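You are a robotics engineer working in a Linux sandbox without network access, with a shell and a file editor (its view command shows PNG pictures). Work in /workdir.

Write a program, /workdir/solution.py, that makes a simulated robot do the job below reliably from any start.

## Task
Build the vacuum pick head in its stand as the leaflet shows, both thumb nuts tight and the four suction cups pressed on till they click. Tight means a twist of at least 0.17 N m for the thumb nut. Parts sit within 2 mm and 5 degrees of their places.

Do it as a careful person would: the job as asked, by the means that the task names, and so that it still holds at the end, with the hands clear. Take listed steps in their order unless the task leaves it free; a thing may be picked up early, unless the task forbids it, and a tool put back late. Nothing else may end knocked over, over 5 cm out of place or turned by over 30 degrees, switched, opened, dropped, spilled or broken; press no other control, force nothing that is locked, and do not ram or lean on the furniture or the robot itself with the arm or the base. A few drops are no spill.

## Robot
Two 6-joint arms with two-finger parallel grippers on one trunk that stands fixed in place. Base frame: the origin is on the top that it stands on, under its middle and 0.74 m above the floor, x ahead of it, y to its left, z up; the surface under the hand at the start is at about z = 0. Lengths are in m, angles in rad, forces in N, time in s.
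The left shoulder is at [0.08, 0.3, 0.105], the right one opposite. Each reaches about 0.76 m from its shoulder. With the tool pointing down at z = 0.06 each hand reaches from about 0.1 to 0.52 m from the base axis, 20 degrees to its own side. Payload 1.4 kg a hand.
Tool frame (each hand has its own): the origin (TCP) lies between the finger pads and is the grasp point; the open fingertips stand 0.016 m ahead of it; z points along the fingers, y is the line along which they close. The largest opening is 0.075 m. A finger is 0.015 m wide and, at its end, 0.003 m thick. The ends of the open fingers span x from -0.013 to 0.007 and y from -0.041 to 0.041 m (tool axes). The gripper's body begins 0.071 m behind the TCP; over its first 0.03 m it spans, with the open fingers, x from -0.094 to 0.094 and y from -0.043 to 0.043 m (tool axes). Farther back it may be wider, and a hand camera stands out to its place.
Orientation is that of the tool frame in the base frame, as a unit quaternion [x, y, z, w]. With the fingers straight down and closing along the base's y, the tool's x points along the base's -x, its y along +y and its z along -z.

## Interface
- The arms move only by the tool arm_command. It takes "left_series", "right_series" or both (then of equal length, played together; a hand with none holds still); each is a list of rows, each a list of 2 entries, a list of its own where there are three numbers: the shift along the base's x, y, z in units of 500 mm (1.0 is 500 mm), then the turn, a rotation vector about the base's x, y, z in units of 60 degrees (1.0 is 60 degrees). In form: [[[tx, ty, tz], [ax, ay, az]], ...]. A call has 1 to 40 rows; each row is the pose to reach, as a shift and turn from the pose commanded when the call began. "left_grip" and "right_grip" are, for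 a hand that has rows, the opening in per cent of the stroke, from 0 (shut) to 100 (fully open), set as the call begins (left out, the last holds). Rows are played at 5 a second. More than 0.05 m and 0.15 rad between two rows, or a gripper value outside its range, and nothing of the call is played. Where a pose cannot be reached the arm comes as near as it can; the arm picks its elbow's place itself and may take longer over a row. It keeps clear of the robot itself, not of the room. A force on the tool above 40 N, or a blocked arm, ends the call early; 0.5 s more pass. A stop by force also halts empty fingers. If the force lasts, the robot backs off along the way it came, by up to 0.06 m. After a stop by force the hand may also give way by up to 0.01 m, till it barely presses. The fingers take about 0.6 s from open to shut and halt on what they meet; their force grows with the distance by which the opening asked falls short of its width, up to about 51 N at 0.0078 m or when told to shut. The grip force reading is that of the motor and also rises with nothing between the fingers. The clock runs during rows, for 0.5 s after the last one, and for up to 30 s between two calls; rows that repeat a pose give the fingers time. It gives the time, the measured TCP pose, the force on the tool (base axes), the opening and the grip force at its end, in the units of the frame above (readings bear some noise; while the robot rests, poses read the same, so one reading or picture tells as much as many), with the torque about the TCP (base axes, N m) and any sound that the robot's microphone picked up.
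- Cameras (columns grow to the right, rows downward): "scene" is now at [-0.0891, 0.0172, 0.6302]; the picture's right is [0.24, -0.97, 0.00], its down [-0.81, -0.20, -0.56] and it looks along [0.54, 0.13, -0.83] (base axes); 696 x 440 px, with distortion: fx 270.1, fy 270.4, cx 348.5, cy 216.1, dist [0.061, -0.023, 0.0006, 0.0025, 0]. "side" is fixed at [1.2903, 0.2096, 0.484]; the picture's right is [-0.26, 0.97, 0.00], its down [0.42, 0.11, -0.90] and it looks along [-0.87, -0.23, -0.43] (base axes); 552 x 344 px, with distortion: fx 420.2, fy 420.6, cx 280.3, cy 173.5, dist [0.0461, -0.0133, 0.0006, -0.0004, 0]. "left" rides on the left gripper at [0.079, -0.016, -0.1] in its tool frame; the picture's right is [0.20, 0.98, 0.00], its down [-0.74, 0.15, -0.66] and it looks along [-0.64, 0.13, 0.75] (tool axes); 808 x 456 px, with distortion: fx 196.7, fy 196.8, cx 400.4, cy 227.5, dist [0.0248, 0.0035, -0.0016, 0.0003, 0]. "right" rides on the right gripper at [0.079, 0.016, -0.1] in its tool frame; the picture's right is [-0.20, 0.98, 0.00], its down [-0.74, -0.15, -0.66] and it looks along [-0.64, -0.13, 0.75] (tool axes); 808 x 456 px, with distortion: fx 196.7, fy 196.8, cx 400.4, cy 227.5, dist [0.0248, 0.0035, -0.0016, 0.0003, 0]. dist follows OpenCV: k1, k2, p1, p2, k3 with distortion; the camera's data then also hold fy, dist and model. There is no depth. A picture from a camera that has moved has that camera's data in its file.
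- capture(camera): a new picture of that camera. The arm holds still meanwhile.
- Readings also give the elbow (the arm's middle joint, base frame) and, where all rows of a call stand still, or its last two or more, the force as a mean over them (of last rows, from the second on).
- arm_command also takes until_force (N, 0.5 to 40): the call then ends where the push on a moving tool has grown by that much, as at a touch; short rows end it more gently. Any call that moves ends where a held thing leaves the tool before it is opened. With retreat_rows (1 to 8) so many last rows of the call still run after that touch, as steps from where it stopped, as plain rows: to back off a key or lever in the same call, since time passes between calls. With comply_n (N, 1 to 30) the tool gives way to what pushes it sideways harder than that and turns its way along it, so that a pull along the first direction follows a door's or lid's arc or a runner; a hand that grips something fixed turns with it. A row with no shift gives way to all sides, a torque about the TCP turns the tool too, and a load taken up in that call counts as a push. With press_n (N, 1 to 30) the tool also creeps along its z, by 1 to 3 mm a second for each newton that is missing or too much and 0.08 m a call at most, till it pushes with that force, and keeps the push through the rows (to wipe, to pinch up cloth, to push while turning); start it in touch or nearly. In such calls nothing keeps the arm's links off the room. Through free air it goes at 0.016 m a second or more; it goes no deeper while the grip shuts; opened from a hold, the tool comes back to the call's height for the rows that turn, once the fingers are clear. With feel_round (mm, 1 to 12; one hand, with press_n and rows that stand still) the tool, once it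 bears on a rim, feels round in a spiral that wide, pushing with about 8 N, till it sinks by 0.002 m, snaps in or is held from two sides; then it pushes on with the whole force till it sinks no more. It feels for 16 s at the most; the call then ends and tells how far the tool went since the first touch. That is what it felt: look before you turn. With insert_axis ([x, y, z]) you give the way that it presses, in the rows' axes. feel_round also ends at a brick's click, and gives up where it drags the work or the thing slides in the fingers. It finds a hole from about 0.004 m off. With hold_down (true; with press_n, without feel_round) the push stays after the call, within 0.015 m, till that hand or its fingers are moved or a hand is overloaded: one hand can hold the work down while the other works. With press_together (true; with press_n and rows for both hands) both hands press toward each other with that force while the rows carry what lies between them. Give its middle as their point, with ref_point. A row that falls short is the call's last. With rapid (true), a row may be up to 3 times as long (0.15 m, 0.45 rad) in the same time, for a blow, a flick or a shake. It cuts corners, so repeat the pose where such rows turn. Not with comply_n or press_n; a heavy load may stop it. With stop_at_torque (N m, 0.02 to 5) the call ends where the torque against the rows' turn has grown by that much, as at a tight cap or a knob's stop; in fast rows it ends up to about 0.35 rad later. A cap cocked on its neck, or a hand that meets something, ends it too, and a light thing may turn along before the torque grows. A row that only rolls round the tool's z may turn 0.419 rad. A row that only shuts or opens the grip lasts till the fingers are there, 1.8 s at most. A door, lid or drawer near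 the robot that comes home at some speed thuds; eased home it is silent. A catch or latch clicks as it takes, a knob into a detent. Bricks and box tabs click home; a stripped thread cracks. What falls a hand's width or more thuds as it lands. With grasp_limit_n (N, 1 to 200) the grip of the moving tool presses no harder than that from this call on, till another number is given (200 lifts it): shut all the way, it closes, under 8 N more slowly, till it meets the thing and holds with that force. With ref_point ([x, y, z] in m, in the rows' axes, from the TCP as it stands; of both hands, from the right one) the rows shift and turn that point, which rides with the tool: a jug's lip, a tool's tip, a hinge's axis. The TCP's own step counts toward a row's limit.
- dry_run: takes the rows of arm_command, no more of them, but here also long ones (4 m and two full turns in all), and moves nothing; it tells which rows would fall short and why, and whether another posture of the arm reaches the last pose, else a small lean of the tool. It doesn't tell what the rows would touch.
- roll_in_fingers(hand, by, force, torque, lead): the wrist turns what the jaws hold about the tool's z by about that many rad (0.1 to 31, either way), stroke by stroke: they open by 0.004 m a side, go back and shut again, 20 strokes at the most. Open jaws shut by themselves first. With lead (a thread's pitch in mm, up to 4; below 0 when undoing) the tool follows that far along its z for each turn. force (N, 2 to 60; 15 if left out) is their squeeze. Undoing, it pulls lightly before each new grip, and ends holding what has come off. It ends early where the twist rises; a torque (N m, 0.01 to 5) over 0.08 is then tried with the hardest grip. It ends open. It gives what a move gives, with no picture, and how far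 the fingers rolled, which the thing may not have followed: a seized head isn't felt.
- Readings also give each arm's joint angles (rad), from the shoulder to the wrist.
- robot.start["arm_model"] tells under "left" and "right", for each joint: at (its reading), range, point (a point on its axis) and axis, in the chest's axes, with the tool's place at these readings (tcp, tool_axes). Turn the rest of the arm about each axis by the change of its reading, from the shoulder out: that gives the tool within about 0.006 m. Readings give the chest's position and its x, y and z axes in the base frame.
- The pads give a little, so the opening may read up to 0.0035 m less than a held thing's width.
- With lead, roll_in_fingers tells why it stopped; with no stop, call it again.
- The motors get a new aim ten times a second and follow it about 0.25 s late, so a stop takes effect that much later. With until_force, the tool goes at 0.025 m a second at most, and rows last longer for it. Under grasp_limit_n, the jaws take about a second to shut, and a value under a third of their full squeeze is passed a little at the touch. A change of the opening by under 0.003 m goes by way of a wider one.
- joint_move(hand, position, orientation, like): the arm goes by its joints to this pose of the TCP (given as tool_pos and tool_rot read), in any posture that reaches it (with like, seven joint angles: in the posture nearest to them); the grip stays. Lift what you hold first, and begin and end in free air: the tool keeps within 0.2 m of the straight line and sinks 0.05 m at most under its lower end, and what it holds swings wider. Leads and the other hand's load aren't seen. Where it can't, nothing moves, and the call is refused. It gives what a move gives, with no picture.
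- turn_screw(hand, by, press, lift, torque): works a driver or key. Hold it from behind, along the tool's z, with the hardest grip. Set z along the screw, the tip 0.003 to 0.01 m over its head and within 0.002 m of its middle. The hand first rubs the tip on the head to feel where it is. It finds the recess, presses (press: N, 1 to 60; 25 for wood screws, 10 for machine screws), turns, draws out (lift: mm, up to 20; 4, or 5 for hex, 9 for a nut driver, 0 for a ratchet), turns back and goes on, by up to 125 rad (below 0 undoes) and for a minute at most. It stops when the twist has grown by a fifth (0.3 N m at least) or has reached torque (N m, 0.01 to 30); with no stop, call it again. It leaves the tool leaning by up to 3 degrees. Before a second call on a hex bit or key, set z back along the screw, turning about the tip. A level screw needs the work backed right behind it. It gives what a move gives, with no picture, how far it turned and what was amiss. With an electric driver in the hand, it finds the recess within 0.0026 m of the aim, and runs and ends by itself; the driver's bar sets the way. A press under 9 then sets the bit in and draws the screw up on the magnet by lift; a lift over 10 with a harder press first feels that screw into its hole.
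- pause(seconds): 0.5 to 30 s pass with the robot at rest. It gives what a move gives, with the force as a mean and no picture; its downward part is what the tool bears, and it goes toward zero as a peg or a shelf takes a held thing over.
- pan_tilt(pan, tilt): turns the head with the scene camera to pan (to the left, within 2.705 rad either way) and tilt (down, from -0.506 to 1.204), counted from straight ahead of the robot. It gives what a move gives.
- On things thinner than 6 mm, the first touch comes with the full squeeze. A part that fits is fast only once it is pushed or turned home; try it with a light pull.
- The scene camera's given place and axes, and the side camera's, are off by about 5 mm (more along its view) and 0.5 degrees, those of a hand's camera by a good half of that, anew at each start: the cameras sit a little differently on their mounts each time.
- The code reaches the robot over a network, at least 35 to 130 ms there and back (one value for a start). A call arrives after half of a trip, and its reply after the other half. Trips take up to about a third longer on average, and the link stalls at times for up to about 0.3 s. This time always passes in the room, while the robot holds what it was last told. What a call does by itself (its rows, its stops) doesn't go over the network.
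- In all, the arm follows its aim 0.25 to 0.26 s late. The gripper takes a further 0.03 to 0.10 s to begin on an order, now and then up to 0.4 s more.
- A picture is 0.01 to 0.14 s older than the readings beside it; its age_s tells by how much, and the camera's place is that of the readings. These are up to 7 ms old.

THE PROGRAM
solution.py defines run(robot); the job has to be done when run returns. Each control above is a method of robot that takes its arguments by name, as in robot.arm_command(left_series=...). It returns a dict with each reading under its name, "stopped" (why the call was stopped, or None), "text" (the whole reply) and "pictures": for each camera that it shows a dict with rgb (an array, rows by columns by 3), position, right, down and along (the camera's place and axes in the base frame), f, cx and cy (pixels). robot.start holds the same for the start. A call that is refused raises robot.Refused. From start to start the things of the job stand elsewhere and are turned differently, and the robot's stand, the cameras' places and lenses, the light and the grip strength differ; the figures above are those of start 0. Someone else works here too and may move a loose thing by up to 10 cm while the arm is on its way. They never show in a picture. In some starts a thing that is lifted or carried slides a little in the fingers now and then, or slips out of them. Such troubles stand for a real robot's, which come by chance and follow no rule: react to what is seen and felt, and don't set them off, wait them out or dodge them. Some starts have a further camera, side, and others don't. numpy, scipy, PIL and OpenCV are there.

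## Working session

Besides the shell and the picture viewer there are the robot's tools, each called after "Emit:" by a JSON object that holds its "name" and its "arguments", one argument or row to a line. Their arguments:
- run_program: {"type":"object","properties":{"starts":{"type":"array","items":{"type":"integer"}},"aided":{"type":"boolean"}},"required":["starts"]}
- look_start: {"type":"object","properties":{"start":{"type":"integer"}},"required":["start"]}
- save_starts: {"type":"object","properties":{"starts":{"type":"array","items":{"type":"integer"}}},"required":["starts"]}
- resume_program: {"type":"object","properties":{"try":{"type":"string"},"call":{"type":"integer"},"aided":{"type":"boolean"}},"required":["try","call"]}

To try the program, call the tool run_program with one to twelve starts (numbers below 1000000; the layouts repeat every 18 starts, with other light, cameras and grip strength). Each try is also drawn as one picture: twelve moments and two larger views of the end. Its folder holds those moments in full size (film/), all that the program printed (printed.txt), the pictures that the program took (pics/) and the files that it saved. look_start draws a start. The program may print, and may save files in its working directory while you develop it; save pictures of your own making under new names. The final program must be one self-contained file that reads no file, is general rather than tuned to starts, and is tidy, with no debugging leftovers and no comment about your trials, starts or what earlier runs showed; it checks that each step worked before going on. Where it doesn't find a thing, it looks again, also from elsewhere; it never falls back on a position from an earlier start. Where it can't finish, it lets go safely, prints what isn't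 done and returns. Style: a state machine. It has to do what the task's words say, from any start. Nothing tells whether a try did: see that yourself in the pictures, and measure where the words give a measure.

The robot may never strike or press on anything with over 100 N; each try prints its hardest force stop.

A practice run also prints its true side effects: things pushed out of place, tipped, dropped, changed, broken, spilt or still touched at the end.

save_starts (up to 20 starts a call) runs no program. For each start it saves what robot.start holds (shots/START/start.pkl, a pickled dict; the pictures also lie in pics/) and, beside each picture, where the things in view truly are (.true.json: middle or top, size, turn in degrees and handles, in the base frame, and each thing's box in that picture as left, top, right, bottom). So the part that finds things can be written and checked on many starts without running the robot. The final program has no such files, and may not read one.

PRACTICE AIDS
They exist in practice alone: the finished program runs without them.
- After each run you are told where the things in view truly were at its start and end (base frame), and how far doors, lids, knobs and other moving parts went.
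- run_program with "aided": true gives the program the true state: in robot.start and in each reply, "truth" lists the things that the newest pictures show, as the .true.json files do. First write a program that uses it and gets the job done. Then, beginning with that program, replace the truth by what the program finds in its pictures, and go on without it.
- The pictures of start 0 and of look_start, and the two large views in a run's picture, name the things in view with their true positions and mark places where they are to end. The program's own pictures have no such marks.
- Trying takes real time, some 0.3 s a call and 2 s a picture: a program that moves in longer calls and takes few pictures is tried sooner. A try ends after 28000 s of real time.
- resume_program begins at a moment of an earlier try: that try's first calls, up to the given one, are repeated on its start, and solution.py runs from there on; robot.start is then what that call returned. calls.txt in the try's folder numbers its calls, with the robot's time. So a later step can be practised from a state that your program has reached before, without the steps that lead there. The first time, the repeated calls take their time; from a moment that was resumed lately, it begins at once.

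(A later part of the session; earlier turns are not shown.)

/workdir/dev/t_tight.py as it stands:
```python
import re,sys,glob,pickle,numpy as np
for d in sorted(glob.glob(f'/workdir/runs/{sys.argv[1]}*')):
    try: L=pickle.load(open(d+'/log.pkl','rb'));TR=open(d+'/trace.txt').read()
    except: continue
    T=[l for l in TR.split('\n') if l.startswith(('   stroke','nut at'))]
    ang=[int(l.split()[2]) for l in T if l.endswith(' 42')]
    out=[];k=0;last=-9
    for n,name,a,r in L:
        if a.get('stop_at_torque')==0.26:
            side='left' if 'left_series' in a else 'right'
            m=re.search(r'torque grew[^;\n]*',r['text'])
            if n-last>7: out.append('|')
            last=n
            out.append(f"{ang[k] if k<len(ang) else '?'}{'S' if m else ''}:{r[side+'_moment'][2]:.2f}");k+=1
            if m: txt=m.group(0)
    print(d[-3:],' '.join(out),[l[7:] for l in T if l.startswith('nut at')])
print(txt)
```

Emit:
{"name": "run_program", "arguments": {
  "starts": [257,259,260,261,262,263,264,265,266,267,268,272],
  "aided": true
}}

```text
start 257: the program ran to its end; ended at 1178 s after 551 calls; force stops 0; side effects: none; picture: runs/033_start257/film.png
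truly, at the start (base frame, m): vacuum bar middle [0.67, 0.365, 0.045], turned -158.0 degrees; keeper plate middle [0.51, 0.501, 0.018], turned -118.0 degrees; cup stem middle [0.394, 0.047, 0.036], turned -146.0 degrees; cup stem middle [0.353, 0.019, 0.036], turned -146.0 degrees; cup stem middle [0.311, -0.009, 0.036], turned -146.0 degrees; cup stem middle [0.27, -0.037, 0.036], turned -146.0 degrees; suction cup middle [0.279, 0.111, 0.021], turned -142.0 degrees; suction cup middle [0.239, 0.08, 0.021], turned -142.0 degrees; suction cup middle [0.2, 0.049, 0.021], turned -142.0 degrees; suction cup middle [0.161, 0.018, 0.021], turned -142.0 degrees; thumb nut middle [0.174, 0.108, 0.008], turned -33.0 degrees; thumb nut middle [0.083, 0.059, 0.008], turned -43.0 degrees; plate rest middle [0.51, 0.501, 0.007], turned -118.0 degrees; bar rest middle [0.67, 0.365, 0.017], turned -158.0 degrees; peg board middle [0.22, 0.065, 0.008], turned -142.0 degrees; stem block middle [0.332, 0.005, 0.01], turned -146.0 degrees
truly, at the end (base frame, m): vacuum bar middle [0.399, 0.265, 0.056], turned -135.0 degrees; keeper plate middle [0.399, 0.266, 0.075], turned -135.0 degrees; cup stem middle [0.365, 0.232, 0.083], turned -83.0 degrees; cup stem middle [0.388, 0.254, 0.083], turned -81.0 degrees; cup stem middle [0.41, 0.276, 0.083], turned -69.0 degrees; cup stem middle [0.433, 0.299, 0.082], turned -88.0 degrees; suction cup middle [0.365, 0.232, 0.114], turned -74.0 degrees; suction cup middle [0.388, 0.254, 0.114], turned -59.0 degrees; suction cup middle [0.41, 0.276, 0.114], turned -64.0 degrees; suction cup middle [0.433, 0.299, 0.114], turned -70.0 degrees; thumb nut middle [0.462, 0.327, 0.087], turned -76.0 degrees; thumb nut middle [0.337, 0.203, 0.087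], turned 132.0 degrees; stem block middle [0.332, 0.006, 0.01], turned -146.0 degrees; peg board middle [0.219, 0.066, 0.008], turned -142.0 degrees
=== END None #551 t1178 real2708

start 259: the program ran to its end; ended at 1324 s after 572 calls; force stops 0; side effects: none; picture: runs/033_start259/film.png
truly, at the start (base frame, m): vacuum bar middle [0.623, 0.506, 0.045], turned -111.0 degrees; keeper plate middle [0.513, 0.629, 0.018], turned -154.0 degrees; cup stem middle [0.269, 0.042, 0.036], turned -151.0 degrees; cup stem middle [0.225, 0.018, 0.036], turned -151.0 degrees; cup stem middle [0.181, -0.006, 0.036], turned -151.0 degrees; cup stem middle [0.137, -0.03, 0.036], turned -151.0 degrees; suction cup middle [0.19, 0.16, 0.021], turned -138.0 degrees; suction cup middle [0.153, 0.126, 0.021], turned -138.0 degrees; suction cup middle [0.116, 0.093, 0.021], turned -138.0 degrees; suction cup middle [0.079, 0.059, 0.021], turned -138.0 degrees; thumb nut middle [0.094, 0.189, 0.008], turned -72.0 degrees; thumb nut middle [-0.013, 0.222, 0.008], turned -52.0 degrees; leaflet middle [0.453, 0.014, 0.133], turned -135.0 degrees; stem block middle [0.203, 0.006, 0.01], turned -151.0 degrees; bar rest middle [0.623, 0.506, 0.017], turned -111.0 degrees; peg board middle [0.135, 0.109, 0.008], turned -138.0 degrees
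truly, at the end (base frame, m): vacuum bar middle [0.329, 0.336, 0.056], turned -135.0 degrees; keeper plate middle [0.328, 0.336, 0.075], turned -135.0 degrees; cup stem middle [0.295, 0.302, 0.083], turned -71.0 degrees; cup stem middle [0.317, 0.325, 0.083], turned -67.0 degrees; cup stem middle [0.34, 0.347, 0.083], turned -54.0 degrees; cup stem middle [0.362, 0.37, 0.082], turned -62.0 degrees; suction cup middle [0.295, 0.302, 0.114], turned -90.0 degrees; suction cup middle [0.317, 0.325, 0.114], turned 19.0 degrees; suction cup middle [0.34, 0.347, 0.114], turned -54.0 degrees; suction cup middle [0.362, 0.37, 0.114], turned 21.0 degrees; thumb nut middle [0.266, 0.274, 0.087], turned -140.0 degrees; thumb nut middle [0.391, 0.398, 0.087], turned 125.0 degrees; stem block middle [0.203, 0.007, 0.01], turned -151.0 degrees; leaflet middle [0.453, 0.014, 0.133], turned -135.0 degrees; peg board middle [0.134, 0.111, 0.008], turned -138.0 degrees
approach: the arm can't get there
=== END None #572 t1324 real3068

start 260: the program ran to its end; ended at 1221 s after 577 calls; force stops 0; side effects: none; picture: runs/033_start260/film.png
truly, at the start (base frame, m): vacuum bar middle [0.711, 0.381, 0.045], turned -130.0 degrees; keeper plate middle [0.507, 0.508, 0.018], turned -162.0 degrees; cup stem middle [0.42, 0.094, 0.036], turned -137.0 degrees; cup stem middle [0.383, 0.06, 0.036], turned -137.0 degrees; cup stem middle [0.346, 0.026, 0.036], turned -137.0 degrees; cup stem middle [0.31, -0.008, 0.036], turned -137.0 degrees; suction cup middle [0.279, 0.064, 0.021], turned -150.0 degrees; suction cup middle [0.235, 0.039, 0.021], turned -150.0 degrees; suction cup middle [0.192, 0.014, 0.021], turned -150.0 degrees; suction cup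 middle [0.149, -0.011, 0.021], turned -150.0 degrees; thumb nut middle [0.163, 0.203, 0.008], turned -60.0 degrees; thumb nut middle [0.113, 0.066, 0.008], turned -11.0 degrees; plate rest middle [0.507, 0.508, 0.007], turned -162.0 degrees; stem block middle [0.365, 0.043, 0.01], turned -137.0 degrees; bar rest middle [0.711, 0.381, 0.017], turned -130.0 degrees; peg board middle [0.214, 0.026, 0.008], turned -150.0 degrees
truly, at the end (base frame, m): vacuum bar middle [0.399, 0.265, 0.056], turned -135.0 degrees; keeper plate middle [0.399, 0.266, 0.075], turned -135.0 degrees; cup stem middle [0.365, 0.232, 0.083], turned -78.0 degrees; cup stem middle [0.388, 0.254, 0.083], turned -59.0 degrees; cup stem middle [0.41, 0.276, 0.083], turned -67.0 degrees; cup stem middle [0.433, 0.299, 0.082], turned -82.0 degrees; suction cup middle [0.365, 0.232, 0.114], turned -65.0 degrees; suction cup middle [0.388, 0.254, 0.114], turned -50.0 degrees; suction cup middle [0.41, 0.276, 0.114], turned -47.0 degrees; suction cup middle [0.433, 0.299, 0.114], turned -73.0 degrees; thumb nut middle [0.462, 0.327, 0.087], turned -36.0 degrees; thumb nut middle [0.337, 0.203, 0.087], turned 155.0 degrees; peg board middle [0.212, 0.029, 0.008], turned -150.0 degrees; stem block middle [0.364, 0.044, 0.01], turned -137.0 degrees
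take: stopped in row 10 (left hand): the arm was blocked; the commanded pose is now the measured one
=== END None #577 t1221 real2935

start 261: the program ran to its end; ended at 1325 s after 568 calls; force stops 0; side effects: none; picture: runs/033_start261/film.png
truly, at the start (base frame, m): vacuum bar middle [0.377, 0.284, 0.045], turned -91.0 degrees; keeper plate middle [0.233, 0.31, 0.018], turned -93.0 degrees; cup stem middle [0.298, -0.146, 0.036], turned -81.0 degrees; cup stem middle [0.306, -0.196, 0.036], turned -81.0 degrees; cup stem middle [0.315, -0.245, 0.036], turned -81.0 degrees; cup stem middle [0.323, -0.294, 0.036], turned -81.0 degrees; suction cup middle [0.23, -0.203, 0.021], turned -101.0 degrees; suction cup middle [0.221, -0.252, 0.021], turned -101.0 degrees; suction cup middle [0.211, -0.301, 0.021], turned -101.0 degrees; suction cup middle [0.202, -0.35, 0.021], turned -101.0 degrees; thumb nut middle [0.136, -0.106, 0.008], turned 31.0 degrees; thumb nut middle [0.03, -0.183, 0.008], turned 2.0 degrees; bar rest middle [0.377, 0.284, 0.017], turned -91.0 degrees; stem block middle [0.31, -0.22, 0.01], turned -81.0 degrees; plate rest middle [0.233, 0.31, 0.007], turned -93.0 degrees; peg board middle [0.216, -0.277, 0.008], turned -101.0 degrees
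truly, at the end (base frame, m): vacuum bar middle [0.195, 0.07, 0.056], turned 90.0 degrees; keeper plate middle [0.194, 0.07, 0.075], turned 90.0 degrees; cup stem middle [0.195, 0.022, 0.083], turned -27.0 degrees; cup stem middle [0.195, 0.054, 0.083], turned -13.0 degrees; cup stem middle [0.195, 0.086, 0.083], turned -11.0 degrees; cup stem middle [0.195, 0.118, 0.082], turned -11.0 degrees; suction cup middle [0.195, 0.022, 0.114], turned -4.0 degrees; suction cup middle [0.195, 0.054, 0.114], turned -99.0 degrees; suction cup middle [0.195, 0.086, 0.114], turned -121.0 degrees; suction cup middle [0.195, 0.118, 0.114], turned -99.0 degrees; thumb nut middle [0.195, -0.018, 0.087], turned 147.0 degrees; thumb nut middle [0.195, 0.158, 0.087], turned -14.0 degrees; peg board middle [0.215, -0.276, 0.008], turned -101.0 degrees; stem block middle [0.31, -0.221, 0.01], turned -80.0 degrees; plate rest middle [0.233, 0.31, 0.007], turned -93.0 degrees; leaflet middle [0.546, -0.041, 0.133], turned -88.0 degrees
=== END None #568 t1325 real3280

start 262: the program ran to its end; ended at 1127 s after 510 calls; force stops 0; side effects: none; picture: runs/033_start262/film.png
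truly, at the start (base frame, m): vacuum bar middle [0.751, -0.025, 0.045], turned -169.0 degrees; keeper plate middle [0.744, 0.188, 0.018], turned -141.0 degrees; cup stem middle [0.255, -0.124, 0.036], turned 153.0 degrees; cup stem middle [0.211, -0.101, 0.036], turned 153.0 degrees; cup stem middle [0.166, -0.079, 0.036], turned 153.0 degrees; cup stem middle [0.121, -0.056, 0.036], turned 153.0 degrees; suction cup middle [0.303, 0.042, 0.021], turned -173.0 degrees; suction cup middle [0.253, 0.036, 0.021], turned -173.0 degrees; suction cup middle [0.203, 0.03, 0.021], turned -173.0 degrees; suction cup middle [0.154, 0.024, 0.021], turned -173.0 degrees; thumb nut middle [0.37, 0.207, 0.008], turned -115.0 degrees; thumb nut middle [0.255, 0.097, 0.008], turned -127.0 degrees; leaflet middle [0.604, -0.319, 0.133], turned -175.0 degrees; stem block middle [0.188, -0.09, 0.01], turned 153.0 degrees; peg board middle [0.228, 0.033, 0.008], turned -173.0 degrees; plate rest middle [0.744, 0.188, 0.007], turned -141.0 degrees
truly, at the end (base frame, m): vacuum bar middle [0.52, 0.055, 0.06], turned -179.0 degrees; keeper plate middle [0.52, 0.05, 0.078], turned -179.0 degrees; cup stem middle [0.568, 0.049, 0.086], turned -123.0 degrees; cup stem middle [0.536, 0.048, 0.086], turned -146.0 degrees; cup stem middle [0.504, 0.048, 0.086], turned -127.0 degrees; cup stem middle [0.472, 0.047, 0.086], turned -154.0 degrees; suction cup middle [0.303, 0.042, 0.021], turned -173.0 degrees; suction cup middle [0.253, 0.036, 0.021], turned -173.0 degrees; suction cup middle [0.203, 0.03, 0.021], turned -173.0 degrees; suction cup middle [0.154, 0.024, 0.021], turned -173.0 degrees; thumb nut middle [0.432, 0.045, 0.091], turned -6.0 degrees; thumb nut middle [0.608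, 0.048, 0.096], turned 122.0 degrees; stem block middle [0.188, -0.09, 0.01], turned 153.0 degrees; peg board middle [0.228, 0.033, 0.008], turned -173.0 degrees; leaflet middle [0.604, -0.319, 0.133], turned -175.0 degrees
take: stopped in row 6 (left hand): the held thing left the tool; the commanded pose is now the measured one
screw: the fingers don't come round the nut
screw: the fingers don't come round the nut
reach_nut: the nut isn't where it was thought to be
reach_nut: the nut isn't where it was thought to be
reach_nut: the nut isn't where it was thought to be
choose: no hand can carry the nut
choose: no hand can carry the nut
choose: no hand can carry the nut
choose: no hand can carry the nut
choose: no hand can carry the nut
Not done: 1 nut to fit, 4 cup to fit, 2 nut to tighten
=== END None #510 t1028 real2104

start 263: the program ran to its end; ended at 1343 s after 672 calls; force stops 0; side effects: none; picture: runs/033_start263/film.png
truly, at the start (base frame, m): vacuum bar middle [0.739, 0.022, 0.045], turned 144.0 degrees; keeper plate middle [0.694, 0.201, 0.018], turned 148.0 degrees; cup stem middle [0.209, -0.094, 0.036], turned 174.0 degrees; cup stem middle [0.16, -0.089, 0.036], turned 174.0 degrees; cup stem middle [0.11, -0.084, 0.036], turned 174.0 degrees; cup stem middle [0.06, -0.079, 0.036], turned 174.0 degrees; suction cup middle [0.333, -0.004, 0.021], turned 156.0 degrees; suction cup middle [0.288, 0.017, 0.021], turned 156.0 degrees; suction cup middle [0.242, 0.037, 0.021], turned 156.0 degrees; suction cup middle [0.197, 0.058, 0.021], turned 156.0 degrees; thumb nut middle [0.223, 0.239, 0.008], turned -129.0 degrees; thumb nut middle [0.11, 0.071, 0.008], turned -122.0 degrees; leaflet middle [0.528, -0.225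, 0.133], turned -177.0 degrees; peg board middle [0.265, 0.027, 0.008], turned 156.0 degrees; plate rest middle [0.694, 0.201, 0.007], turned 148.0 degrees; stem block middle [0.135, -0.086, 0.01], turned 174.0 degrees
truly, at the end (base frame, m): vacuum bar middle [0.47, 0.105, 0.056], turned 180.0 degrees; keeper plate middle [0.47, 0.106, 0.075], turned 180.0 degrees; cup stem middle [0.518, 0.105, 0.082], turned -130.0 degrees; cup stem middle [0.486, 0.105, 0.083], turned -125.0 degrees; cup stem middle [0.454, 0.105, 0.083], turned -120.0 degrees; cup stem middle [0.423, 0.105, 0.083], turned -84.0 degrees; suction cup middle [0.518, 0.105, 0.114], turned 170.0 degrees; suction cup middle [0.486, 0.105, 0.114], turned 171.0 degrees; suction cup middle [0.454, 0.105, 0.114], turned -175.0 degrees; suction cup middle [0.423, 0.105, 0.114], turned -163.0 degrees; thumb nut middle [0.382, 0.105, 0.087], turned -162.0 degrees; thumb nut middle [0.558, 0.105, 0.087], turned -88.0 degrees; stem block middle [0.134, -0.086, 0.01], turned 174.0 degrees; leaflet middle [0.528, -0.225, 0.133], turned -177.0 degrees; peg board middle [0.265, 0.027, 0.008], turned 156.0 degrees
screw: the fingers don't come round the nut
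screw: the fingers don't come round the nut
tighten: the fingers don't come round the nut
=== END None #672 t1343 real3230

start 264: the program ran to its end; ended at 1067 s after 530 calls; force stops 0; side effects: none; picture: runs/033_start264/film.png
truly, at the start (base frame, m): vacuum bar middle [0.696, 0.339, 0.045], turned -122.0 degrees; keeper plate middle [0.448, 0.527, 0.018], turned -133.0 degrees; cup stem middle [0.406, 0.049, 0.036], turned -136.0 degrees; cup stem middle [0.37, 0.014, 0.036], turned -136.0 degrees; cup stem middle [0.334, -0.021, 0.036], turned -136.0 degrees; cup stem middle [0.298, -0.055, 0.036], turned -136.0 degrees; suction cup middle [0.279, 0.097, 0.021], turned -132.0 degrees; suction cup middle [0.246, 0.06, 0.021], turned -132.0 degrees; suction cup middle [0.212, 0.023, 0.021], turned -132.0 degrees; suction cup middle [0.178, -0.014, 0.021], turned -132.0 degrees; thumb nut middle [0.248, 0.168, 0.008], turned -31.0 degrees; thumb nut middle [0.162, 0.152, 0.008], turned -74.0 degrees; plate rest middle [0.448, 0.527, 0.007], turned -133.0 degrees; stem block middle [0.352, -0.003, 0.01], turned -136.0 degrees; bar rest middle [0.696, 0.339, 0.017], turned -122.0 degrees; peg board middle [0.229, 0.042, 0.008], turned -132.0 degrees
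truly, at the end (base frame, m): vacuum bar middle [0.4, 0.265, 0.056], turned -135.0 degrees; keeper plate middle [0.4, 0.266, 0.075], turned -135.0 degrees; cup stem middle [0.366, 0.232, 0.083], turned -103.0 degrees; cup stem middle [0.388, 0.255, 0.083], turned -103.0 degrees; cup stem middle [0.411, 0.277, 0.083], turned -92.0 degrees; cup stem middle [0.433, 0.299, 0.082], turned -92.0 degrees; suction cup middle [0.366, 0.232, 0.114], turned -63.0 degrees; suction cup middle [0.388, 0.255, 0.114], turned -70.0 degrees; suction cup middle [0.411, 0.277, 0.114], turned -55.0 degrees; suction cup middle [0.433, 0.299, 0.114], turned -65.0 degrees; thumb nut middle [0.462, 0.327, 0.087], turned -5.0 degrees; thumb nut middle [0.337, 0.203, 0.087], turned -90.0 degrees; stem block middle [0.351, -0.002, 0.01], turned -136.0 degrees; peg board middle [0.228, 0.043, 0.008], turned -132.0 degrees; leaflet middle [0.551, -0.059, 0.133], turned -124.0 degrees
=== END None #530 t1067 real2323

start 265: the program ran to its end; ended at 1357 s after 586 calls; force stops 0; side effects: none; picture: runs/033_start265/film.png
truly, at the start (base frame, m): vacuum bar middle [0.364, 0.275, 0.045], turned -92.0 degrees; keeper plate middle [0.203, 0.397, 0.018], turned -77.0 degrees; cup stem middle [0.344, -0.183, 0.036], turned -104.0 degrees; cup stem middle [0.332, -0.231, 0.036], turned -104.0 degrees; cup stem middle [0.319, -0.28, 0.036], turned -104.0 degrees; cup stem middle [0.307, -0.328, 0.036], turned -104.0 degrees; suction cup middle [0.232, -0.136, 0.021], turned -94.0 degrees; suction cup middle [0.228, -0.185, 0.021], turned -94.0 degrees; suction cup middle [0.224, -0.235, 0.021], turned -94.0 degrees; suction cup middle [0.22, -0.285, 0.021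], turned -94.0 degrees; thumb nut middle [0.097, -0.138, 0.008], turned 13.0 degrees; thumb nut middle [0.031, -0.143, 0.008], turned 9.0 degrees; bar rest middle [0.364, 0.275, 0.017], turned -92.0 degrees; stem block middle [0.325, -0.255, 0.01], turned -104.0 degrees; peg board middle [0.226, -0.21, 0.008], turned -94.0 degrees; plate rest middle [0.203, 0.397, 0.007], turned -77.0 degrees
truly, at the end (base frame, m): vacuum bar middle [0.195, 0.07, 0.056], turned 90.0 degrees; keeper plate middle [0.194, 0.07, 0.075], turned 90.0 degrees; cup stem middle [0.195, 0.022, 0.083], turned -38.0 degrees; cup stem middle [0.195, 0.054, 0.083], turned -38.0 degrees; cup stem middle [0.195, 0.086, 0.083], turned -27.0 degrees; cup stem middle [0.195, 0.117, 0.082], turned -14.0 degrees; suction cup middle [0.195, 0.022, 0.114], turned -40.0 degrees; suction cup middle [0.195, 0.054, 0.114], turned -109.0 degrees; suction cup middle [0.195, 0.086, 0.114], turned -104.0 degrees; suction cup middle [0.195, 0.117, 0.114], turned -116.0 degrees; thumb nut middle [0.195, 0.158, 0.087], turned -43.0 degrees; thumb nut middle [0.195, -0.018, 0.087], turned -30.0 degrees; peg board middle [0.227, -0.21, 0.008], turned -94.0 degrees; stem block middle [0.326, -0.255, 0.01], turned -104.0 degrees; plate rest middle [0.204, 0.398, 0.007], turned -77.0 degrees
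=== END None #586 t1357 real3394

start 266: the program ran to its end; ended at 1240 s after 563 calls; force stops 0; side effects: none; picture: runs/033_start266/film.png
truly, at the start (base frame, m): vacuum bar middle [0.347, 0.26, 0.045], turned -65.0 degrees; keeper plate middle [0.162, 0.366, 0.018], turned -96.0 degrees; cup stem middle [0.345, -0.126, 0.036], turned -74.0 degrees; cup stem middle [0.359, -0.174, 0.036], turned -74.0 degrees; cup stem middle [0.373, -0.222, 0.036], turned -74.0 degrees; cup stem middle [0.387, -0.27, 0.036], turned -74.0 degrees; suction cup middle [0.264, -0.13, 0.021], turned -96.0 degrees; suction cup middle [0.259, -0.179, 0.021], turned -96.0 degrees; suction cup middle [0.255, -0.229, 0.021], turned -96.0 degrees; suction cup middle [0.25, -0.279, 0.021], turned -96.0 degrees; thumb nut middle [0.085, -0.177, 0.008], turned 4.0 degrees; thumb nut middle [0.169, -0.29, 0.008], turned 1.0 degrees; bar rest middle [0.347, 0.26, 0.017], turned -65.0 degrees; stem block middle [0.366, -0.198, 0.01], turned -74.0 degrees; peg board middle [0.257, -0.204, 0.008], turned -96.0 degrees; plate rest middle [0.162, 0.366, 0.007], turned -96.0 degrees
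truly, at the end (base frame, m): vacuum bar middle [0.195, 0.07, 0.056], turned -90.0 degrees; keeper plate middle [0.194, 0.071, 0.075], turned 90.0 degrees; cup stem middle [0.195, 0.023, 0.083], turned -18.0 degrees; cup stem middle [0.195, 0.055, 0.083], turned -18.0 degrees; cup stem middle [0.195, 0.086, 0.083], turned -7.0 degrees; cup stem middle [0.195, 0.118, 0.082], turned -17.0 degrees; suction cup middle [0.195, 0.023, 0.114], turned -48.0 degrees; suction cup middle [0.195, 0.055, 0.114], turned -27.0 degrees; suction cup middle [0.195, 0.086, 0.114], turned -104.0 degrees; suction cup middle [0.195, 0.118, 0.114], turned -89.0 degrees; thumb nut middle [0.195, 0.158, 0.087], turned 50.0 degrees; thumb nut middle [0.195, -0.018, 0.087], turned 8.0 degrees; peg board middle [0.256, -0.205, 0.008], turned -96.0 degrees; stem block middle [0.366, -0.198, 0.01], turned -74.0 degrees; plate rest middle [0.162, 0.366, 0.007], turned -96.0 degrees
=== END None #563 t1240 real2999

start 267: the program ran to its end; ended at 1197 s after 636 calls; force stops 0; side effects: none; picture: runs/033_start267/film.png
truly, at the start (base frame, m): vacuum bar middle [0.689, 0.465, 0.045], turned -154.0 degrees; keeper plate middle [0.526, 0.577, 0.018], turned -125.0 degrees; cup stem middle [0.43, 0.033, 0.036], turned -155.0 degrees; cup stem middle [0.384, 0.012, 0.036], turned -155.0 degrees; cup stem middle [0.339, -0.009, 0.036], turned -155.0 degrees; cup stem middle [0.294, -0.03, 0.036], turned -155.0 degrees; suction cup middle [0.256, 0.045, 0.021], turned -150.0 degrees; suction cup middle [0.212, 0.02, 0.021], turned -150.0 degrees; suction cup middle [0.169, -0.005, 0.021], turned -150.0 degrees; suction cup middle [0.126, -0.03, 0.021], turned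 -150.0 degrees; thumb nut middle [0.299, 0.125, 0.008], turned -44.0 degrees; thumb nut middle [0.072, 0.054, 0.008], turned -30.0 degrees; stem block middle [0.362, 0.002, 0.01], turned -155.0 degrees; plate rest middle [0.526, 0.577, 0.007], turned -125.0 degrees; bar rest middle [0.689, 0.465, 0.017], turned -154.0 degrees; peg board middle [0.191, 0.007, 0.008], turned -150.0 degrees
truly, at the end (base frame, m): vacuum bar middle [0.399, 0.265, 0.056], turned -135.0 degrees; keeper plate middle [0.4, 0.265, 0.075], turned -135.0 degrees; cup stem middle [0.365, 0.232, 0.082], turned -126.0 degrees; cup stem middle [0.388, 0.254, 0.083], turned -108.0 degrees; cup stem middle [0.411, 0.276, 0.083], turned -103.0 degrees; cup stem middle [0.433, 0.299, 0.083], turned -102.0 degrees; suction cup middle [0.365, 0.232, 0.114], turned -61.0 degrees; suction cup middle [0.388, 0.254, 0.114], turned -68.0 degrees; suction cup middle [0.411, 0.276, 0.114], turned -55.0 degrees; suction cup middle [0.433, 0.299, 0.114], turned -83.0 degrees; thumb nut middle [0.462, 0.327, 0.087], turned -8.0 degrees; thumb nut middle [0.337, 0.203, 0.087], turned 61.0 degrees; peg board middle [0.191, 0.008, 0.008], turned -150.0 degrees; stem block middle [0.362, 0.001, 0.01], turned -155.0 degrees
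=== END None #636 t1197 real2507

start 268: the program ran to its end; ended at 1271 s after 648 calls; force stops 0; side effects: none; picture: runs/033_start268/film.png
truly, at the start (base frame, m): vacuum bar middle [0.776, 0.012, 0.045], turned 176.0 degrees; keeper plate middle [0.639, 0.191, 0.018], turned 153.0 degrees; cup stem middle [0.344, -0.021, 0.036], turned -161.0 degrees; cup stem middle [0.296, -0.037, 0.036], turned -161.0 degrees; cup stem middle [0.249, -0.053, 0.036], turned -161.0 degrees; cup stem middle [0.202, -0.07, 0.036], turned -161.0 degrees; suction cup middle [0.274, 0.082, 0.021], turned -174.0 degrees; suction cup middle [0.225, 0.077, 0.021], turned -174.0 degrees; suction cup middle [0.175, 0.072, 0.021], turned -174.0 degrees; suction cup middle [0.125, 0.066, 0.021], turned -174.0 degrees; thumb nut middle [0.295, 0.232, 0.008], turned -66.0 degrees; thumb nut middle [0.237, 0.158, 0.008], turned -89.0 degrees; plate rest middle [0.639, 0.191, 0.007], turned 153.0 degrees; leaflet middle [0.581, -0.233, 0.133], turned 179.0 degrees; stem block middle [0.273, -0.045, 0.01], turned -161.0 degrees; peg board middle [0.2, 0.074, 0.008], turned -174.0 degrees
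truly, at the end (base frame, m): vacuum bar middle [0.47, 0.105, 0.056], turned 180.0 degrees; keeper plate middle [0.471, 0.105, 0.075], turned 180.0 degrees; cup stem middle [0.423, 0.105, 0.082], turned -131.0 degrees; cup stem middle [0.454, 0.105, 0.082], turned -133.0 degrees; cup stem middle [0.486, 0.105, 0.082], turned -124.0 degrees; cup stem middle [0.518, 0.105, 0.082], turned -115.0 degrees; suction cup middle [0.423, 0.105, 0.114], turned -147.0 degrees; suction cup middle [0.454, 0.105, 0.114], turned -138.0 degrees; suction cup middle [0.486, 0.105, 0.114], turned -155.0 degrees; suction cup middle [0.518, 0.105, 0.114], turned -152.0 degrees; thumb nut middle [0.382, 0.105, 0.087], turned -96.0 degrees; thumb nut middle [0.558, 0.105, 0.087], turned -63.0 degrees; stem block middle [0.273, -0.045, 0.01], turned -161.0 degrees; leaflet middle [0.581, -0.233, 0.133], turned 179.0 degrees; peg board middle [0.199, 0.075, 0.008], turned -174.0 degrees
=== END None #648 t1271 real2720

start 272: the program ran to its end; ended at 1190 s after 564 calls; force stops 0; side effects: none; picture: runs/033_start272/film.png
truly, at the start (base frame, m): vacuum bar middle [0.7, 0.446, 0.045], turned -152.0 degrees; keeper plate middle [0.6, 0.55, 0.018], turned -97.0 degrees; cup stem middle [0.368, 0.058, 0.036], turned -120.0 degrees; cup stem middle [0.343, 0.014, 0.036], turned -120.0 degrees; cup stem middle [0.318, -0.029, 0.036], turned -120.0 degrees; cup stem middle [0.293, -0.072, 0.036], turned -120.0 degrees; suction cup middle [0.31, 0.102, 0.021], turned -137.0 degrees; suction cup middle [0.274, 0.067, 0.021], turned -137.0 degrees; suction cup middle [0.237, 0.033, 0.021], turned -137.0 degrees; suction cup middle [0.201, -0.001, 0.021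], turned -137.0 degrees; thumb nut middle [0.122, 0.228, 0.008], turned -36.0 degrees; thumb nut middle [0.137, -0.027, 0.008], turned -67.0 degrees; peg board middle [0.255, 0.05, 0.008], turned -137.0 degrees; stem block middle [0.331, -0.007, 0.01], turned -120.0 degrees; plate rest middle [0.6, 0.55, 0.007], turned -97.0 degrees; bar rest middle [0.7, 0.446, 0.017], turned -152.0 degrees
truly, at the end (base frame, m): vacuum bar middle [0.399, 0.265, 0.056], turned -135.0 degrees; keeper plate middle [0.399, 0.266, 0.075], turned -135.0 degrees; cup stem middle [0.365, 0.232, 0.083], turned -45.0 degrees; cup stem middle [0.388, 0.254, 0.083], turned -34.0 degrees; cup stem middle [0.41, 0.276, 0.083], turned -32.0 degrees; cup stem middle [0.433, 0.299, 0.082], turned -61.0 degrees; suction cup middle [0.365, 0.232, 0.114], turned -62.0 degrees; suction cup middle [0.388, 0.254, 0.114], turned -48.0 degrees; suction cup middle [0.41, 0.276, 0.114], turned -44.0 degrees; suction cup middle [0.433, 0.299, 0.114], turned -71.0 degrees; thumb nut middle [0.462, 0.327, 0.087], turned -24.0 degrees; thumb nut middle [0.337, 0.203, 0.088], turned 118.0 degrees; stem block middle [0.331, -0.007, 0.01], turned -120.0 degrees; peg board middle [0.254, 0.051, 0.008], turned -137.0 degrees
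=== END None #564 t1190 real2716
```

```bash
cd /workdir/dev; grep -h "leeway" ../runs/033_*/trace.txt | awk '{printf "%s%s%s ", $2,$3,$4}'; echo; python3 t_tight.py 033 | cut -c1-170; grep "sees bar\|held bar\|^===\|^carry\|^seated\|depth\|push" ../runs/033_start262/trace.txt | sed 's/ x\[[^]]*\]//; s/ real.*//' | head -60 | cut -c1-150
```

```text
2.8[0.9] 1.7[1.1] 2.0[1.6] 0.6[1.] 2.0[0.7] 0.7[-1.4] 2.6[0.6] 1.4[1.] 1.3[1.1] 1.3[0.5] 2.6[1.3] 2.1[0.8] 1.6[0.7] 1.8[0.6] 2.6[2.5] 2.6[-0.2] 0.9[1.] 1.0[-0.5] 1.9[0.9] 2.4[0.5] 2.8[1.2] 2.1[0.5] 2.3[-0.5] 0.9[-4.2] 
257 | 60:0.08 60:0.11 59:0.14 31S:-0.05 13S:0.00 10S:-0.01 13S:-0.04 | 59:0.20 58:0.29 16S:-0.06 13S:-0.03 2S:-0.15 ['0.85', '-0.05', '0.51']
259 | 60:0.09 60:0.05 60:0.16 20S:-0.05 13S:-0.03 1S:-0.11 | 59:0.23 58:0.30 2S:-0.09 4S:-0.13 ['0.84', '-0.06', '0.45']
260 | 60:0.05 60:0.05 60:0.09 60:0.07 60:0.12 14S:-0.16 31S:-0.02 1S:-0.04 | 59:0.13 58:0.31 15S:-0.23 9S:-0.10 1S:-0.07 ['0.75', '-0.02', '0.75']
261 | 60:0.11 60:0.11 60:0.04 59:0.08 60:0.09 60:0.09 51S:0.00 3S:-0.18 | 59:0.16 59:0.22 31S:-0.04 2S:-0.19 ['0.88', '-0.06', '0.7']
262  ['0.69']
263 | 60:0.10 60:0.08 | 60:0.12 29S:0.02 1S:-0.04 | 59:0.25 35S:-0.05 17S:-0.17 10S:-0.06 26S:-0.30 ['0.76', '0.32', '0.24']
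264 | 60:0.13 60:0.11 60:0.15 24S:0.01 2S:-0.19 | 59:0.29 26S:-0.06 2S:-0.15 ['0.67', '0.01', '0.48']
265 | 60:0.08 60:0.09 60:0.10 60:0.12 60:0.09 60:0.11 60:0.09 60:0.12 47S:0.02 3S:-0.09 | 59:0.25 54S:-0.14 2S:-0.18 ['0.84', '-0.08', '0.46']
266 | 60:0.06 60:0.06 59:0.12 25S:-0.02 1S:-0.15 | 59:0.19 58S:-0.06 19S:-0.17 1S:-0.09 ['0.71', '0.12', '0.02']
267 | 59:0.08 59:0.10 59:0.12 58:0.25 7S:-0.04 3S:-0.17 | 3S:-0.19 2S:-0.15 ['0.84', '-0.09', '0.58']
268 | 60:0.10 60:0.08 60:0.16 60:0.18 18S:-0.01 4S:-0.10 | 50S:-0.03 1S:-0.09 ['0.72', '-0.05', '0.32']
272 | 60:0.11 60:0.14 60:0.11 60:0.10 59:0.20 10S:-0.08 18S:-0.16 28S:0.05 2S:-0.17 | 59:0.16 59:0.24 44S:-0.07 8S:-0.07 ['0.73', '-0.06', '0.93']
torque grew by the amount asked
=== prepare #0 t0
=== survey #8 t15
=== choose #10 t17
carry bar right 9.33 [-40.   0.   5.] 65 2.6 True Carry 9.3
=== scout #10 t17
=== choose #12 t31
carry bar right 8.29 [-40.   0.   5.] 62 2.6 True Carry 8.3
=== approach #12 t31
      sees bar s0.71 at[749.3 -24.9 34.0] up[0.0 0.0] yaw11.2 true[751 -25 45] yaw-169.0 tilt0 err[-1.7 0.1 0.0]
      sees bar s0.65 at[749.1 -24.2 34.0] up[0.0 0.0] yaw11.2 true[751 -25 45] yaw-169.0 tilt0 err[-1.9 0.8 0.0]
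      sees bar s0.88 at[749.0 -24.9 34.0] up[0.0 0.0] yaw11.1 true[751 -25 45] yaw-169.0 tilt0 err[-2.0 0.1 0.0]
      sees bar s0.84 at[748.9 -25.3 34.0] up[0.0 0.0] yaw11.1 true[751 -25 45] yaw-169.0 tilt0 err[-2.1 -0.3 0.0]
=== take #21 t44
      sees bar s0.88 at[748.8 -25.4 34.0] up[0.0 0.0] yaw11.2 true[751 -25 45] yaw-169.0 tilt0 err[-2.2 -0.4 0.0]
      held bar s0.87 at[728.5 -32.3 63.8] up[3.1 1.1] yaw10.9 true[732 -31 74] yaw-169.0 tilt3 err[-2.9 -1.1 0.8]
      held bar s0.89 at[728.3 -32.6 73.3] up[3.2 1.2] yaw10.8 true[731 -32 84] yaw-169.0 tilt3 err[-2.1 -0.3 0.3]
=== bring #28 t52
      held bar s0.98 at[521.6 36.4 99.4] up[-0.0 -0.3] yaw23.0 true[526 37 110] yaw-157.0 tilt0 err[-4.4 -0.6 0.4]
      held bar s0.91 at[514.7 55.8 80.3] up[0.6 0.2] yaw0.6 true[519 56 92] yaw-179.0 tilt0 err[-4.2 -0.2 -0.7]
      held bar s0.96 at[516.1 56.1 58.5] up[0.5 0.1] yaw0.4 true[521 56 70] yaw-180.0 tilt0 err[-4.8 0.1 -0.5]
=== insert #34 t63
      held bar s0.96 at[514.8 55.2 56.8] up[1.0 0.0] yaw0.1 true[519 55 68] yaw-180.0 tilt1 err[-4.1 0.2 -0.2]
   push 0 0.0 [8.8 6.3]
   push 0 0.0 [5.  4.2]
   push 0 0.0 [1.4 0.3]
   push 0 0.0 [1.1 0.1]
   push 2 0.0 [0.3 0.4]
      held bar s1.00 at[515.9 55.3 44.6] up[0.6 0.6] yaw0.0 true[520 55 56] yaw180.0 tilt1 err[-4.0 0.4 -0.4]
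  depth [ 0.5 -1.3]
=== release #44 t74
      sees bar s0.97 at[516.5 55.1 44.5] up[0.8 -0.1] yaw-0.0 true[520 55 56] yaw180.0 tilt0 err[-3.3 0.0 -0.5]
      sees bar s0.66 at[516.4 55.7 45.7] up[0.0 -0.1] yaw0.2 true[520 55 56] yaw180.0 tilt0 err[-3.6 0.7 0.7]
seated bar [0.873 0.104 0.679 1.55  0.164 0.95 ]
=== choose #49 t79
carry stem left 2.69 [ 0.  0. 15.] 45 0.9 True Carry 2.7
=== scout #49 t79
=== choose #52 t94
carry stem left 2.88 [ 0.  0. 15.] 45 0.9 True Carry 2.9
=== approach #52 t94
=== take #62 t108
=== bring #66 t112
=== insert #70 t120
   push 0 0.0 [18.7]
   push 2 0.0 [13.6]
   push 2 0.0 [5.4]
   push 2 0.0 [0.4]
   push 2 0.0 [-1.]
   push 2 0.0 [-1.]
  depth [0.]
=== release #82 t133
seated stem [ 0.461 -0.002 -0.162  1.193 -7.697  0.014]
=== choose #87 t138
carry stem left 2.61 [ 0.  0. 15.] 45 0.9 True Carry 2.6
=== approach #87 t138
=== take #93 t149
=== bring #97 t153
=== insert #101 t161
   push 0 0.0 [11.4]
   push 0 0.0 [9.7]
   push 0 0.0 [4.5]
```

```bash
cd /workdir/dev && grep "^===\|^carry\|^strokes\|^take\|^screw\|^reach\|^choose" ../runs/033_start262/trace.txt | sed 's/ real.*//' | sed -n '44,92p' | tr '\n' ';'; echo; n=$(grep -n "^screw: the fingers" ../runs/033_start262/trace.txt | head -1 | cut -d: -f1); sed -n "$((n-52)),$((n+14))p" ../runs/033_start262/trace.txt | grep -v "miss\[" | sed 's/dq\[[^]]*\] //; s/ x\[[^]]*\]//; s/ cpu.*//; s/{.grasp_limit_n.: \([0-9]*\)}/g\1/' | cut -c1-160
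```

```text
=== choose #178 t259;carry plate left 11.81 [-55.   0.   3.] 53 1.7 False Shift inf;=== approach #178 t259;=== shift #185 t271;=== choose #192 t283;carry plate left 5.88 [-32.   0.   3.] 53 1.4 True Carry 5.9;=== approach #192 t283;=== take #200 t293;=== bring #204 t297;=== insert #210 t309;=== release #227 t334;=== choose #232 t339;carry nut left 2.1 [0. 0. 6.] 30 0.5 True Carry 2.1;=== approach #232 t339;=== take #240 t350;=== bring #244 t354;=== insert #248 t361;=== release #260 t374;=== choose #265 t378;=== reach_nut #265 t378;strokes left 25 42 -108 -33 0.041;=== screw #269 t383;=== leave_nut #327 t631;=== choose #331 t637;carry nut left 4.3 [0. 0. 6.] 50 1.0 True Carry 4.3;=== approach #331 t637;=== take #337 t651;take: stopped in row 6 (left hand): the held thing left the tool; the commanded pose is now the measured one;=== recover #340 t656;=== miss #341 t657;=== withdraw #344 t658;=== survey #347 t663;=== choose #350 t672;carry nut left 4.4 [0. 0. 6.] 50 1.0 True Carry 4.4;=== approach #350 t672;=== choose #352 t685;carry nut left 3.92 [0. 0. 6.] 50 1.0 True Carry 3.9;=== approach #352 t685;=== take #358 t704;=== bring #362 t709;=== insert #366 t718;=== release #380 t734;=== choose #385 t738;=== reach_nut #385 t738;strokes left 50 -20 -60 -25 0.034;=== screw #391 t745;screw: the fingers don't come round the nut;=== recover #423 t818;=== withdraw #423 t818;
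=== screw #391 t745 real1473
  #392 t747 l n8 p[606.5 49.6 112.1] lag[3 -12 15 -21 4 9] F[7 -4 2] w34.0 g200
  #393 t749 l n3 p[606.8 48.6 111.7] lag[2 -13 11 -13 3 6] F[1 -1 0] w22.8 g20
  #394 t754 l n8 p[611.5 53.1 111.4] lag[-6 21 -10 17 -14 -7] F[-11 2 0] w22.7 {'stop_at_torque': 0.13}
   stroke True 40 7.98 20
  #395 t757 l n13 p[607.0 48.7 108.4] lag[5 -18 17 -18 9 7] F[7 -3 2] w33.9 g200
  #396 t758 l n2 p[607.4 48.8 108.6] lag[3 -28 8 -9 5 -9] F[7 -3 0] w33.9
      nudge[0.4 -0.3 -2.8] -> [0.9 -0.2 -2.5] [-0.0 0.1 0.1]
  #397 t759 l n2 p[606.6 49.2 108.1] lag[4 -31 7 18 7 7] F[8 -3 0] w33.9
      nudge[0.9 -0.2 -2.5] -> [0.0 0.2 -3.1] [0.1 0.3 0.1]
  #398 t761 l n3 p[606.2 49.5 107.9] lag[3 -30 7 16 3 7] F[9 -3 0] w22.7 g20
  #399 t764 l n8 p[611.1 54.1 106.9] lag[-5 28 -37 35 -22 -16] F[-12 2 0] w22.6 {'stop_at_torque': 0.13}
   stroke True 40 7.84 20
  #400 t768 l n13 p[604.4 50.3 103.4] lag[4 -15 1 -16 7 11] F[3 -0 -1] w33.9 g200
  #401 t769 l n3 p[605.6 49.5 107.6] lag[4 -31 -1 -19 7 11] F[6 -2 -1] w33.9
      nudge[-2.3 1.4 -7.6] -> [-0.9 0.5 -3.4] [0.1 0.2 0.1]
  #402 t770 l n2 p[605.8 49.3 107.9] lag[4 -33 -0 -21 6 7] F[4 -1 -2] w33.9
      nudge[-0.9 0.5 -3.4] -> [-0.7 0.3 -3.1] [-0.0 0.1 0.2]
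  #403 t772 l n3 p[606.0 49.6 108.2] lag[4 -33 1 -21 4 7] F[1 -0 -0] w22.9 g20
  #404 t776 l n8 p[610.8 54.2 107.2] lag[-6 19 -17 16 -23 -12] F[-12 2 1] w22.9 {'stop_at_torque': 0.13}
   stroke True 40 7.7 20
  #405 t779 l n13 p[608.4 48.2 114.8] lag[4 -16 31 -27 7 8] F[7 -2 3] w34.1 g200
  #406 t780 l n3 p[604.9 49.8 104.6] lag[3 17 10 6 6 6] F[-4 2 1] w34.1
      nudge[2.0 -0.8 4.0] -> [-1.9 0.9 -6.4] [0.5 1.4 0.2]
  #407 t782 l n3 p[605.0 49.6 106.2] lag[3 -34 6 -26 6 4] F[7 -4 -0] w34.1
      nudge[-1.9 0.9 -6.4] -> [-1.7 0.7 -4.7] [0.3 1.1 0.3]
  #408 t783 l n3 p[607.5 48.4 113.0] lag[3 -28 3 -13 6 -10] F[8 -3 1] w34.1
      nudge[-1.7 0.7 -4.7] -> [1.1 -0.6 2.2] [-0.2 -0.1 0.2]
  #409 t785 l n3 p[607.9 48.7 113.3] lag[3 -29 4 -13 4 -7] F[5 -2 -0] w23.0 g20
  #410 t789 l n8 p[612.0 52.4 112.1] lag[-5 31 -36 39 -15 -16] F[-13 2 -1] w22.9 {'stop_at_torque': 0.13}
   stroke True 40 7.57 20
  #411 t792 l n13 p[606.6 48.0 111.0] lag[3 -12 17 -19 10 10] F[8 -2 3] w33.8 g200
  #412 t794 l n3 p[607.4 48.6 110.8] lag[3 -14 18 -18 4 8] F[3 -1 1] w22.6 g20
  #413 t797 l n8 p[611.3 52.9 110.4] lag[-6 31 -37 36 -18 -20] F[-13 2 0] w22.6 {'stop_at_torque': 0.13}
   stroke True 40 7.43 20
  #414 t800 l n13 p[607.0 49.6 111.4] lag[5 -9 19 -22 8 11] F[6 -3 3] w33.6 g200
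  #415 t802 l n3 p[607.3 49.4 110.6] lag[5 -10 16 -16 8 9] F[7 -3 3] w23.0 g20
  #416 t805 l n8 p[611.6 53.0 110.0] lag[-4 23 -20 25 -11 -10] F[-14 3 0] w23.0 {'stop_at_torque': 0.13}
   stroke True 40 7.29 20
  #417 t808 l n13 p[597.3 44.6 105.8] lag[2 -6 18 -56 49 10] F[6 -2 5] w34.0 g200
  #418 t810 l n5 p[597.3 44.1 105.1] lag[-2 29 15 -58 50 6] F[-4 2 4] w34.0
      nudge[-9.8 -4.8 0.0] -> [-9.8 -5.1 -0.6] [-0.1 2.3 -1.4]
  #419 t812 l n5 p[597.7 44.4 105.1] lag[-0 34 13 -57 66 5] F[0 -0 6] w34.0
      nudge[-9.8 -5.1 -0.6] -> [-9.3 -4.8 -0.7] [-0.1 2.2 -1.2]
  #420 t813 l n5 p[598.3 44.8 105.3] lag[-2 23 13 -60 65 -13] F[-0 0 6] w34.0
      nudge[-9.3 -4.8 -5.6] -> [-8.7 -4.3 -5.3] [0.1 2.0 -1.1]
  #421 t815 l n5 p[598.6 44.9 105.4] lag[-3 23 14 -62 66 -9] F[-3 0 4] w34.0
      nudge[-8.7 -4.3 -5.3] -> [-8.4 -4.2 -5.2] [0.2 1.9 -1.1]
  #422 t817 l n5 p[598.5 44.7 105.4] lag[-4 23 14 -63 67 -9] F[-5 2 4] w34.0
      nudge[-8.4 -4.2 -5.2] -> [-8.4 -4.3 -5.2] [0.3 1.8 -1.0]
  #423 t818 l n5 p[598.5 44.6 105.4] lag[-5 23 13 -64 69 -9] F[-4 1 3] w34.0
      nudge[-8.4 -4.3 -5.2] -> [-8.4 -4.4 -5.2] [0.4 1.8 -0.9]
screw: the fingers don't come round the nut
=== recover #423 t818 real1655
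=== withdraw #423 t818 real1655
  #424 t819 l n1 p[598.4 44.6 105.4] lag[-5 23 14 -33 31 -9] F[-5 2 2] w34.0
  #425 t820 l n2 p[598.4 44.5 105.5] lag[-5 23 14 -33 31 -9] F[-5 3 2] w34.0 g200
  #426 t822 l n7 p[601.5 45.4 142.4] lag[-3 13 2 3 -6 1] F[-8 4 -3] w34.0
=== survey #426 t822 real1665
  #428 t832 l n37 p[-3.3 613.2 203.7] lag[-6 -18 13 14 -9 -10] F[-0 6 3] w34.0
  board 1.84 [0.233 0.029] 6
=== choose #429 t832 real1675
=== reach_nut #429 t832 real1675
strokes left 50 -20 -60 -45 0.034
  #431 t845 l n41 p[607.1 48.4 130.4] lag[0 -28 6 -7 1 -3] F[14 -4 3] w34.0
  #432 LOOK l True sup0.81 z3.8 jump[-0.4 -1.8 -0.8][0.4 0.1 -0.2] pl0.8 st0.7 st0.8 st0.9 ba0.9 nu0.9
      sees nut s0.87 at[613.7 46.4 85.7] up[-0.1 0.2] yaw-1.0 true[608 55 94] yaw57.0 tilt0 err[5.7 -8.6 -0.3]
```

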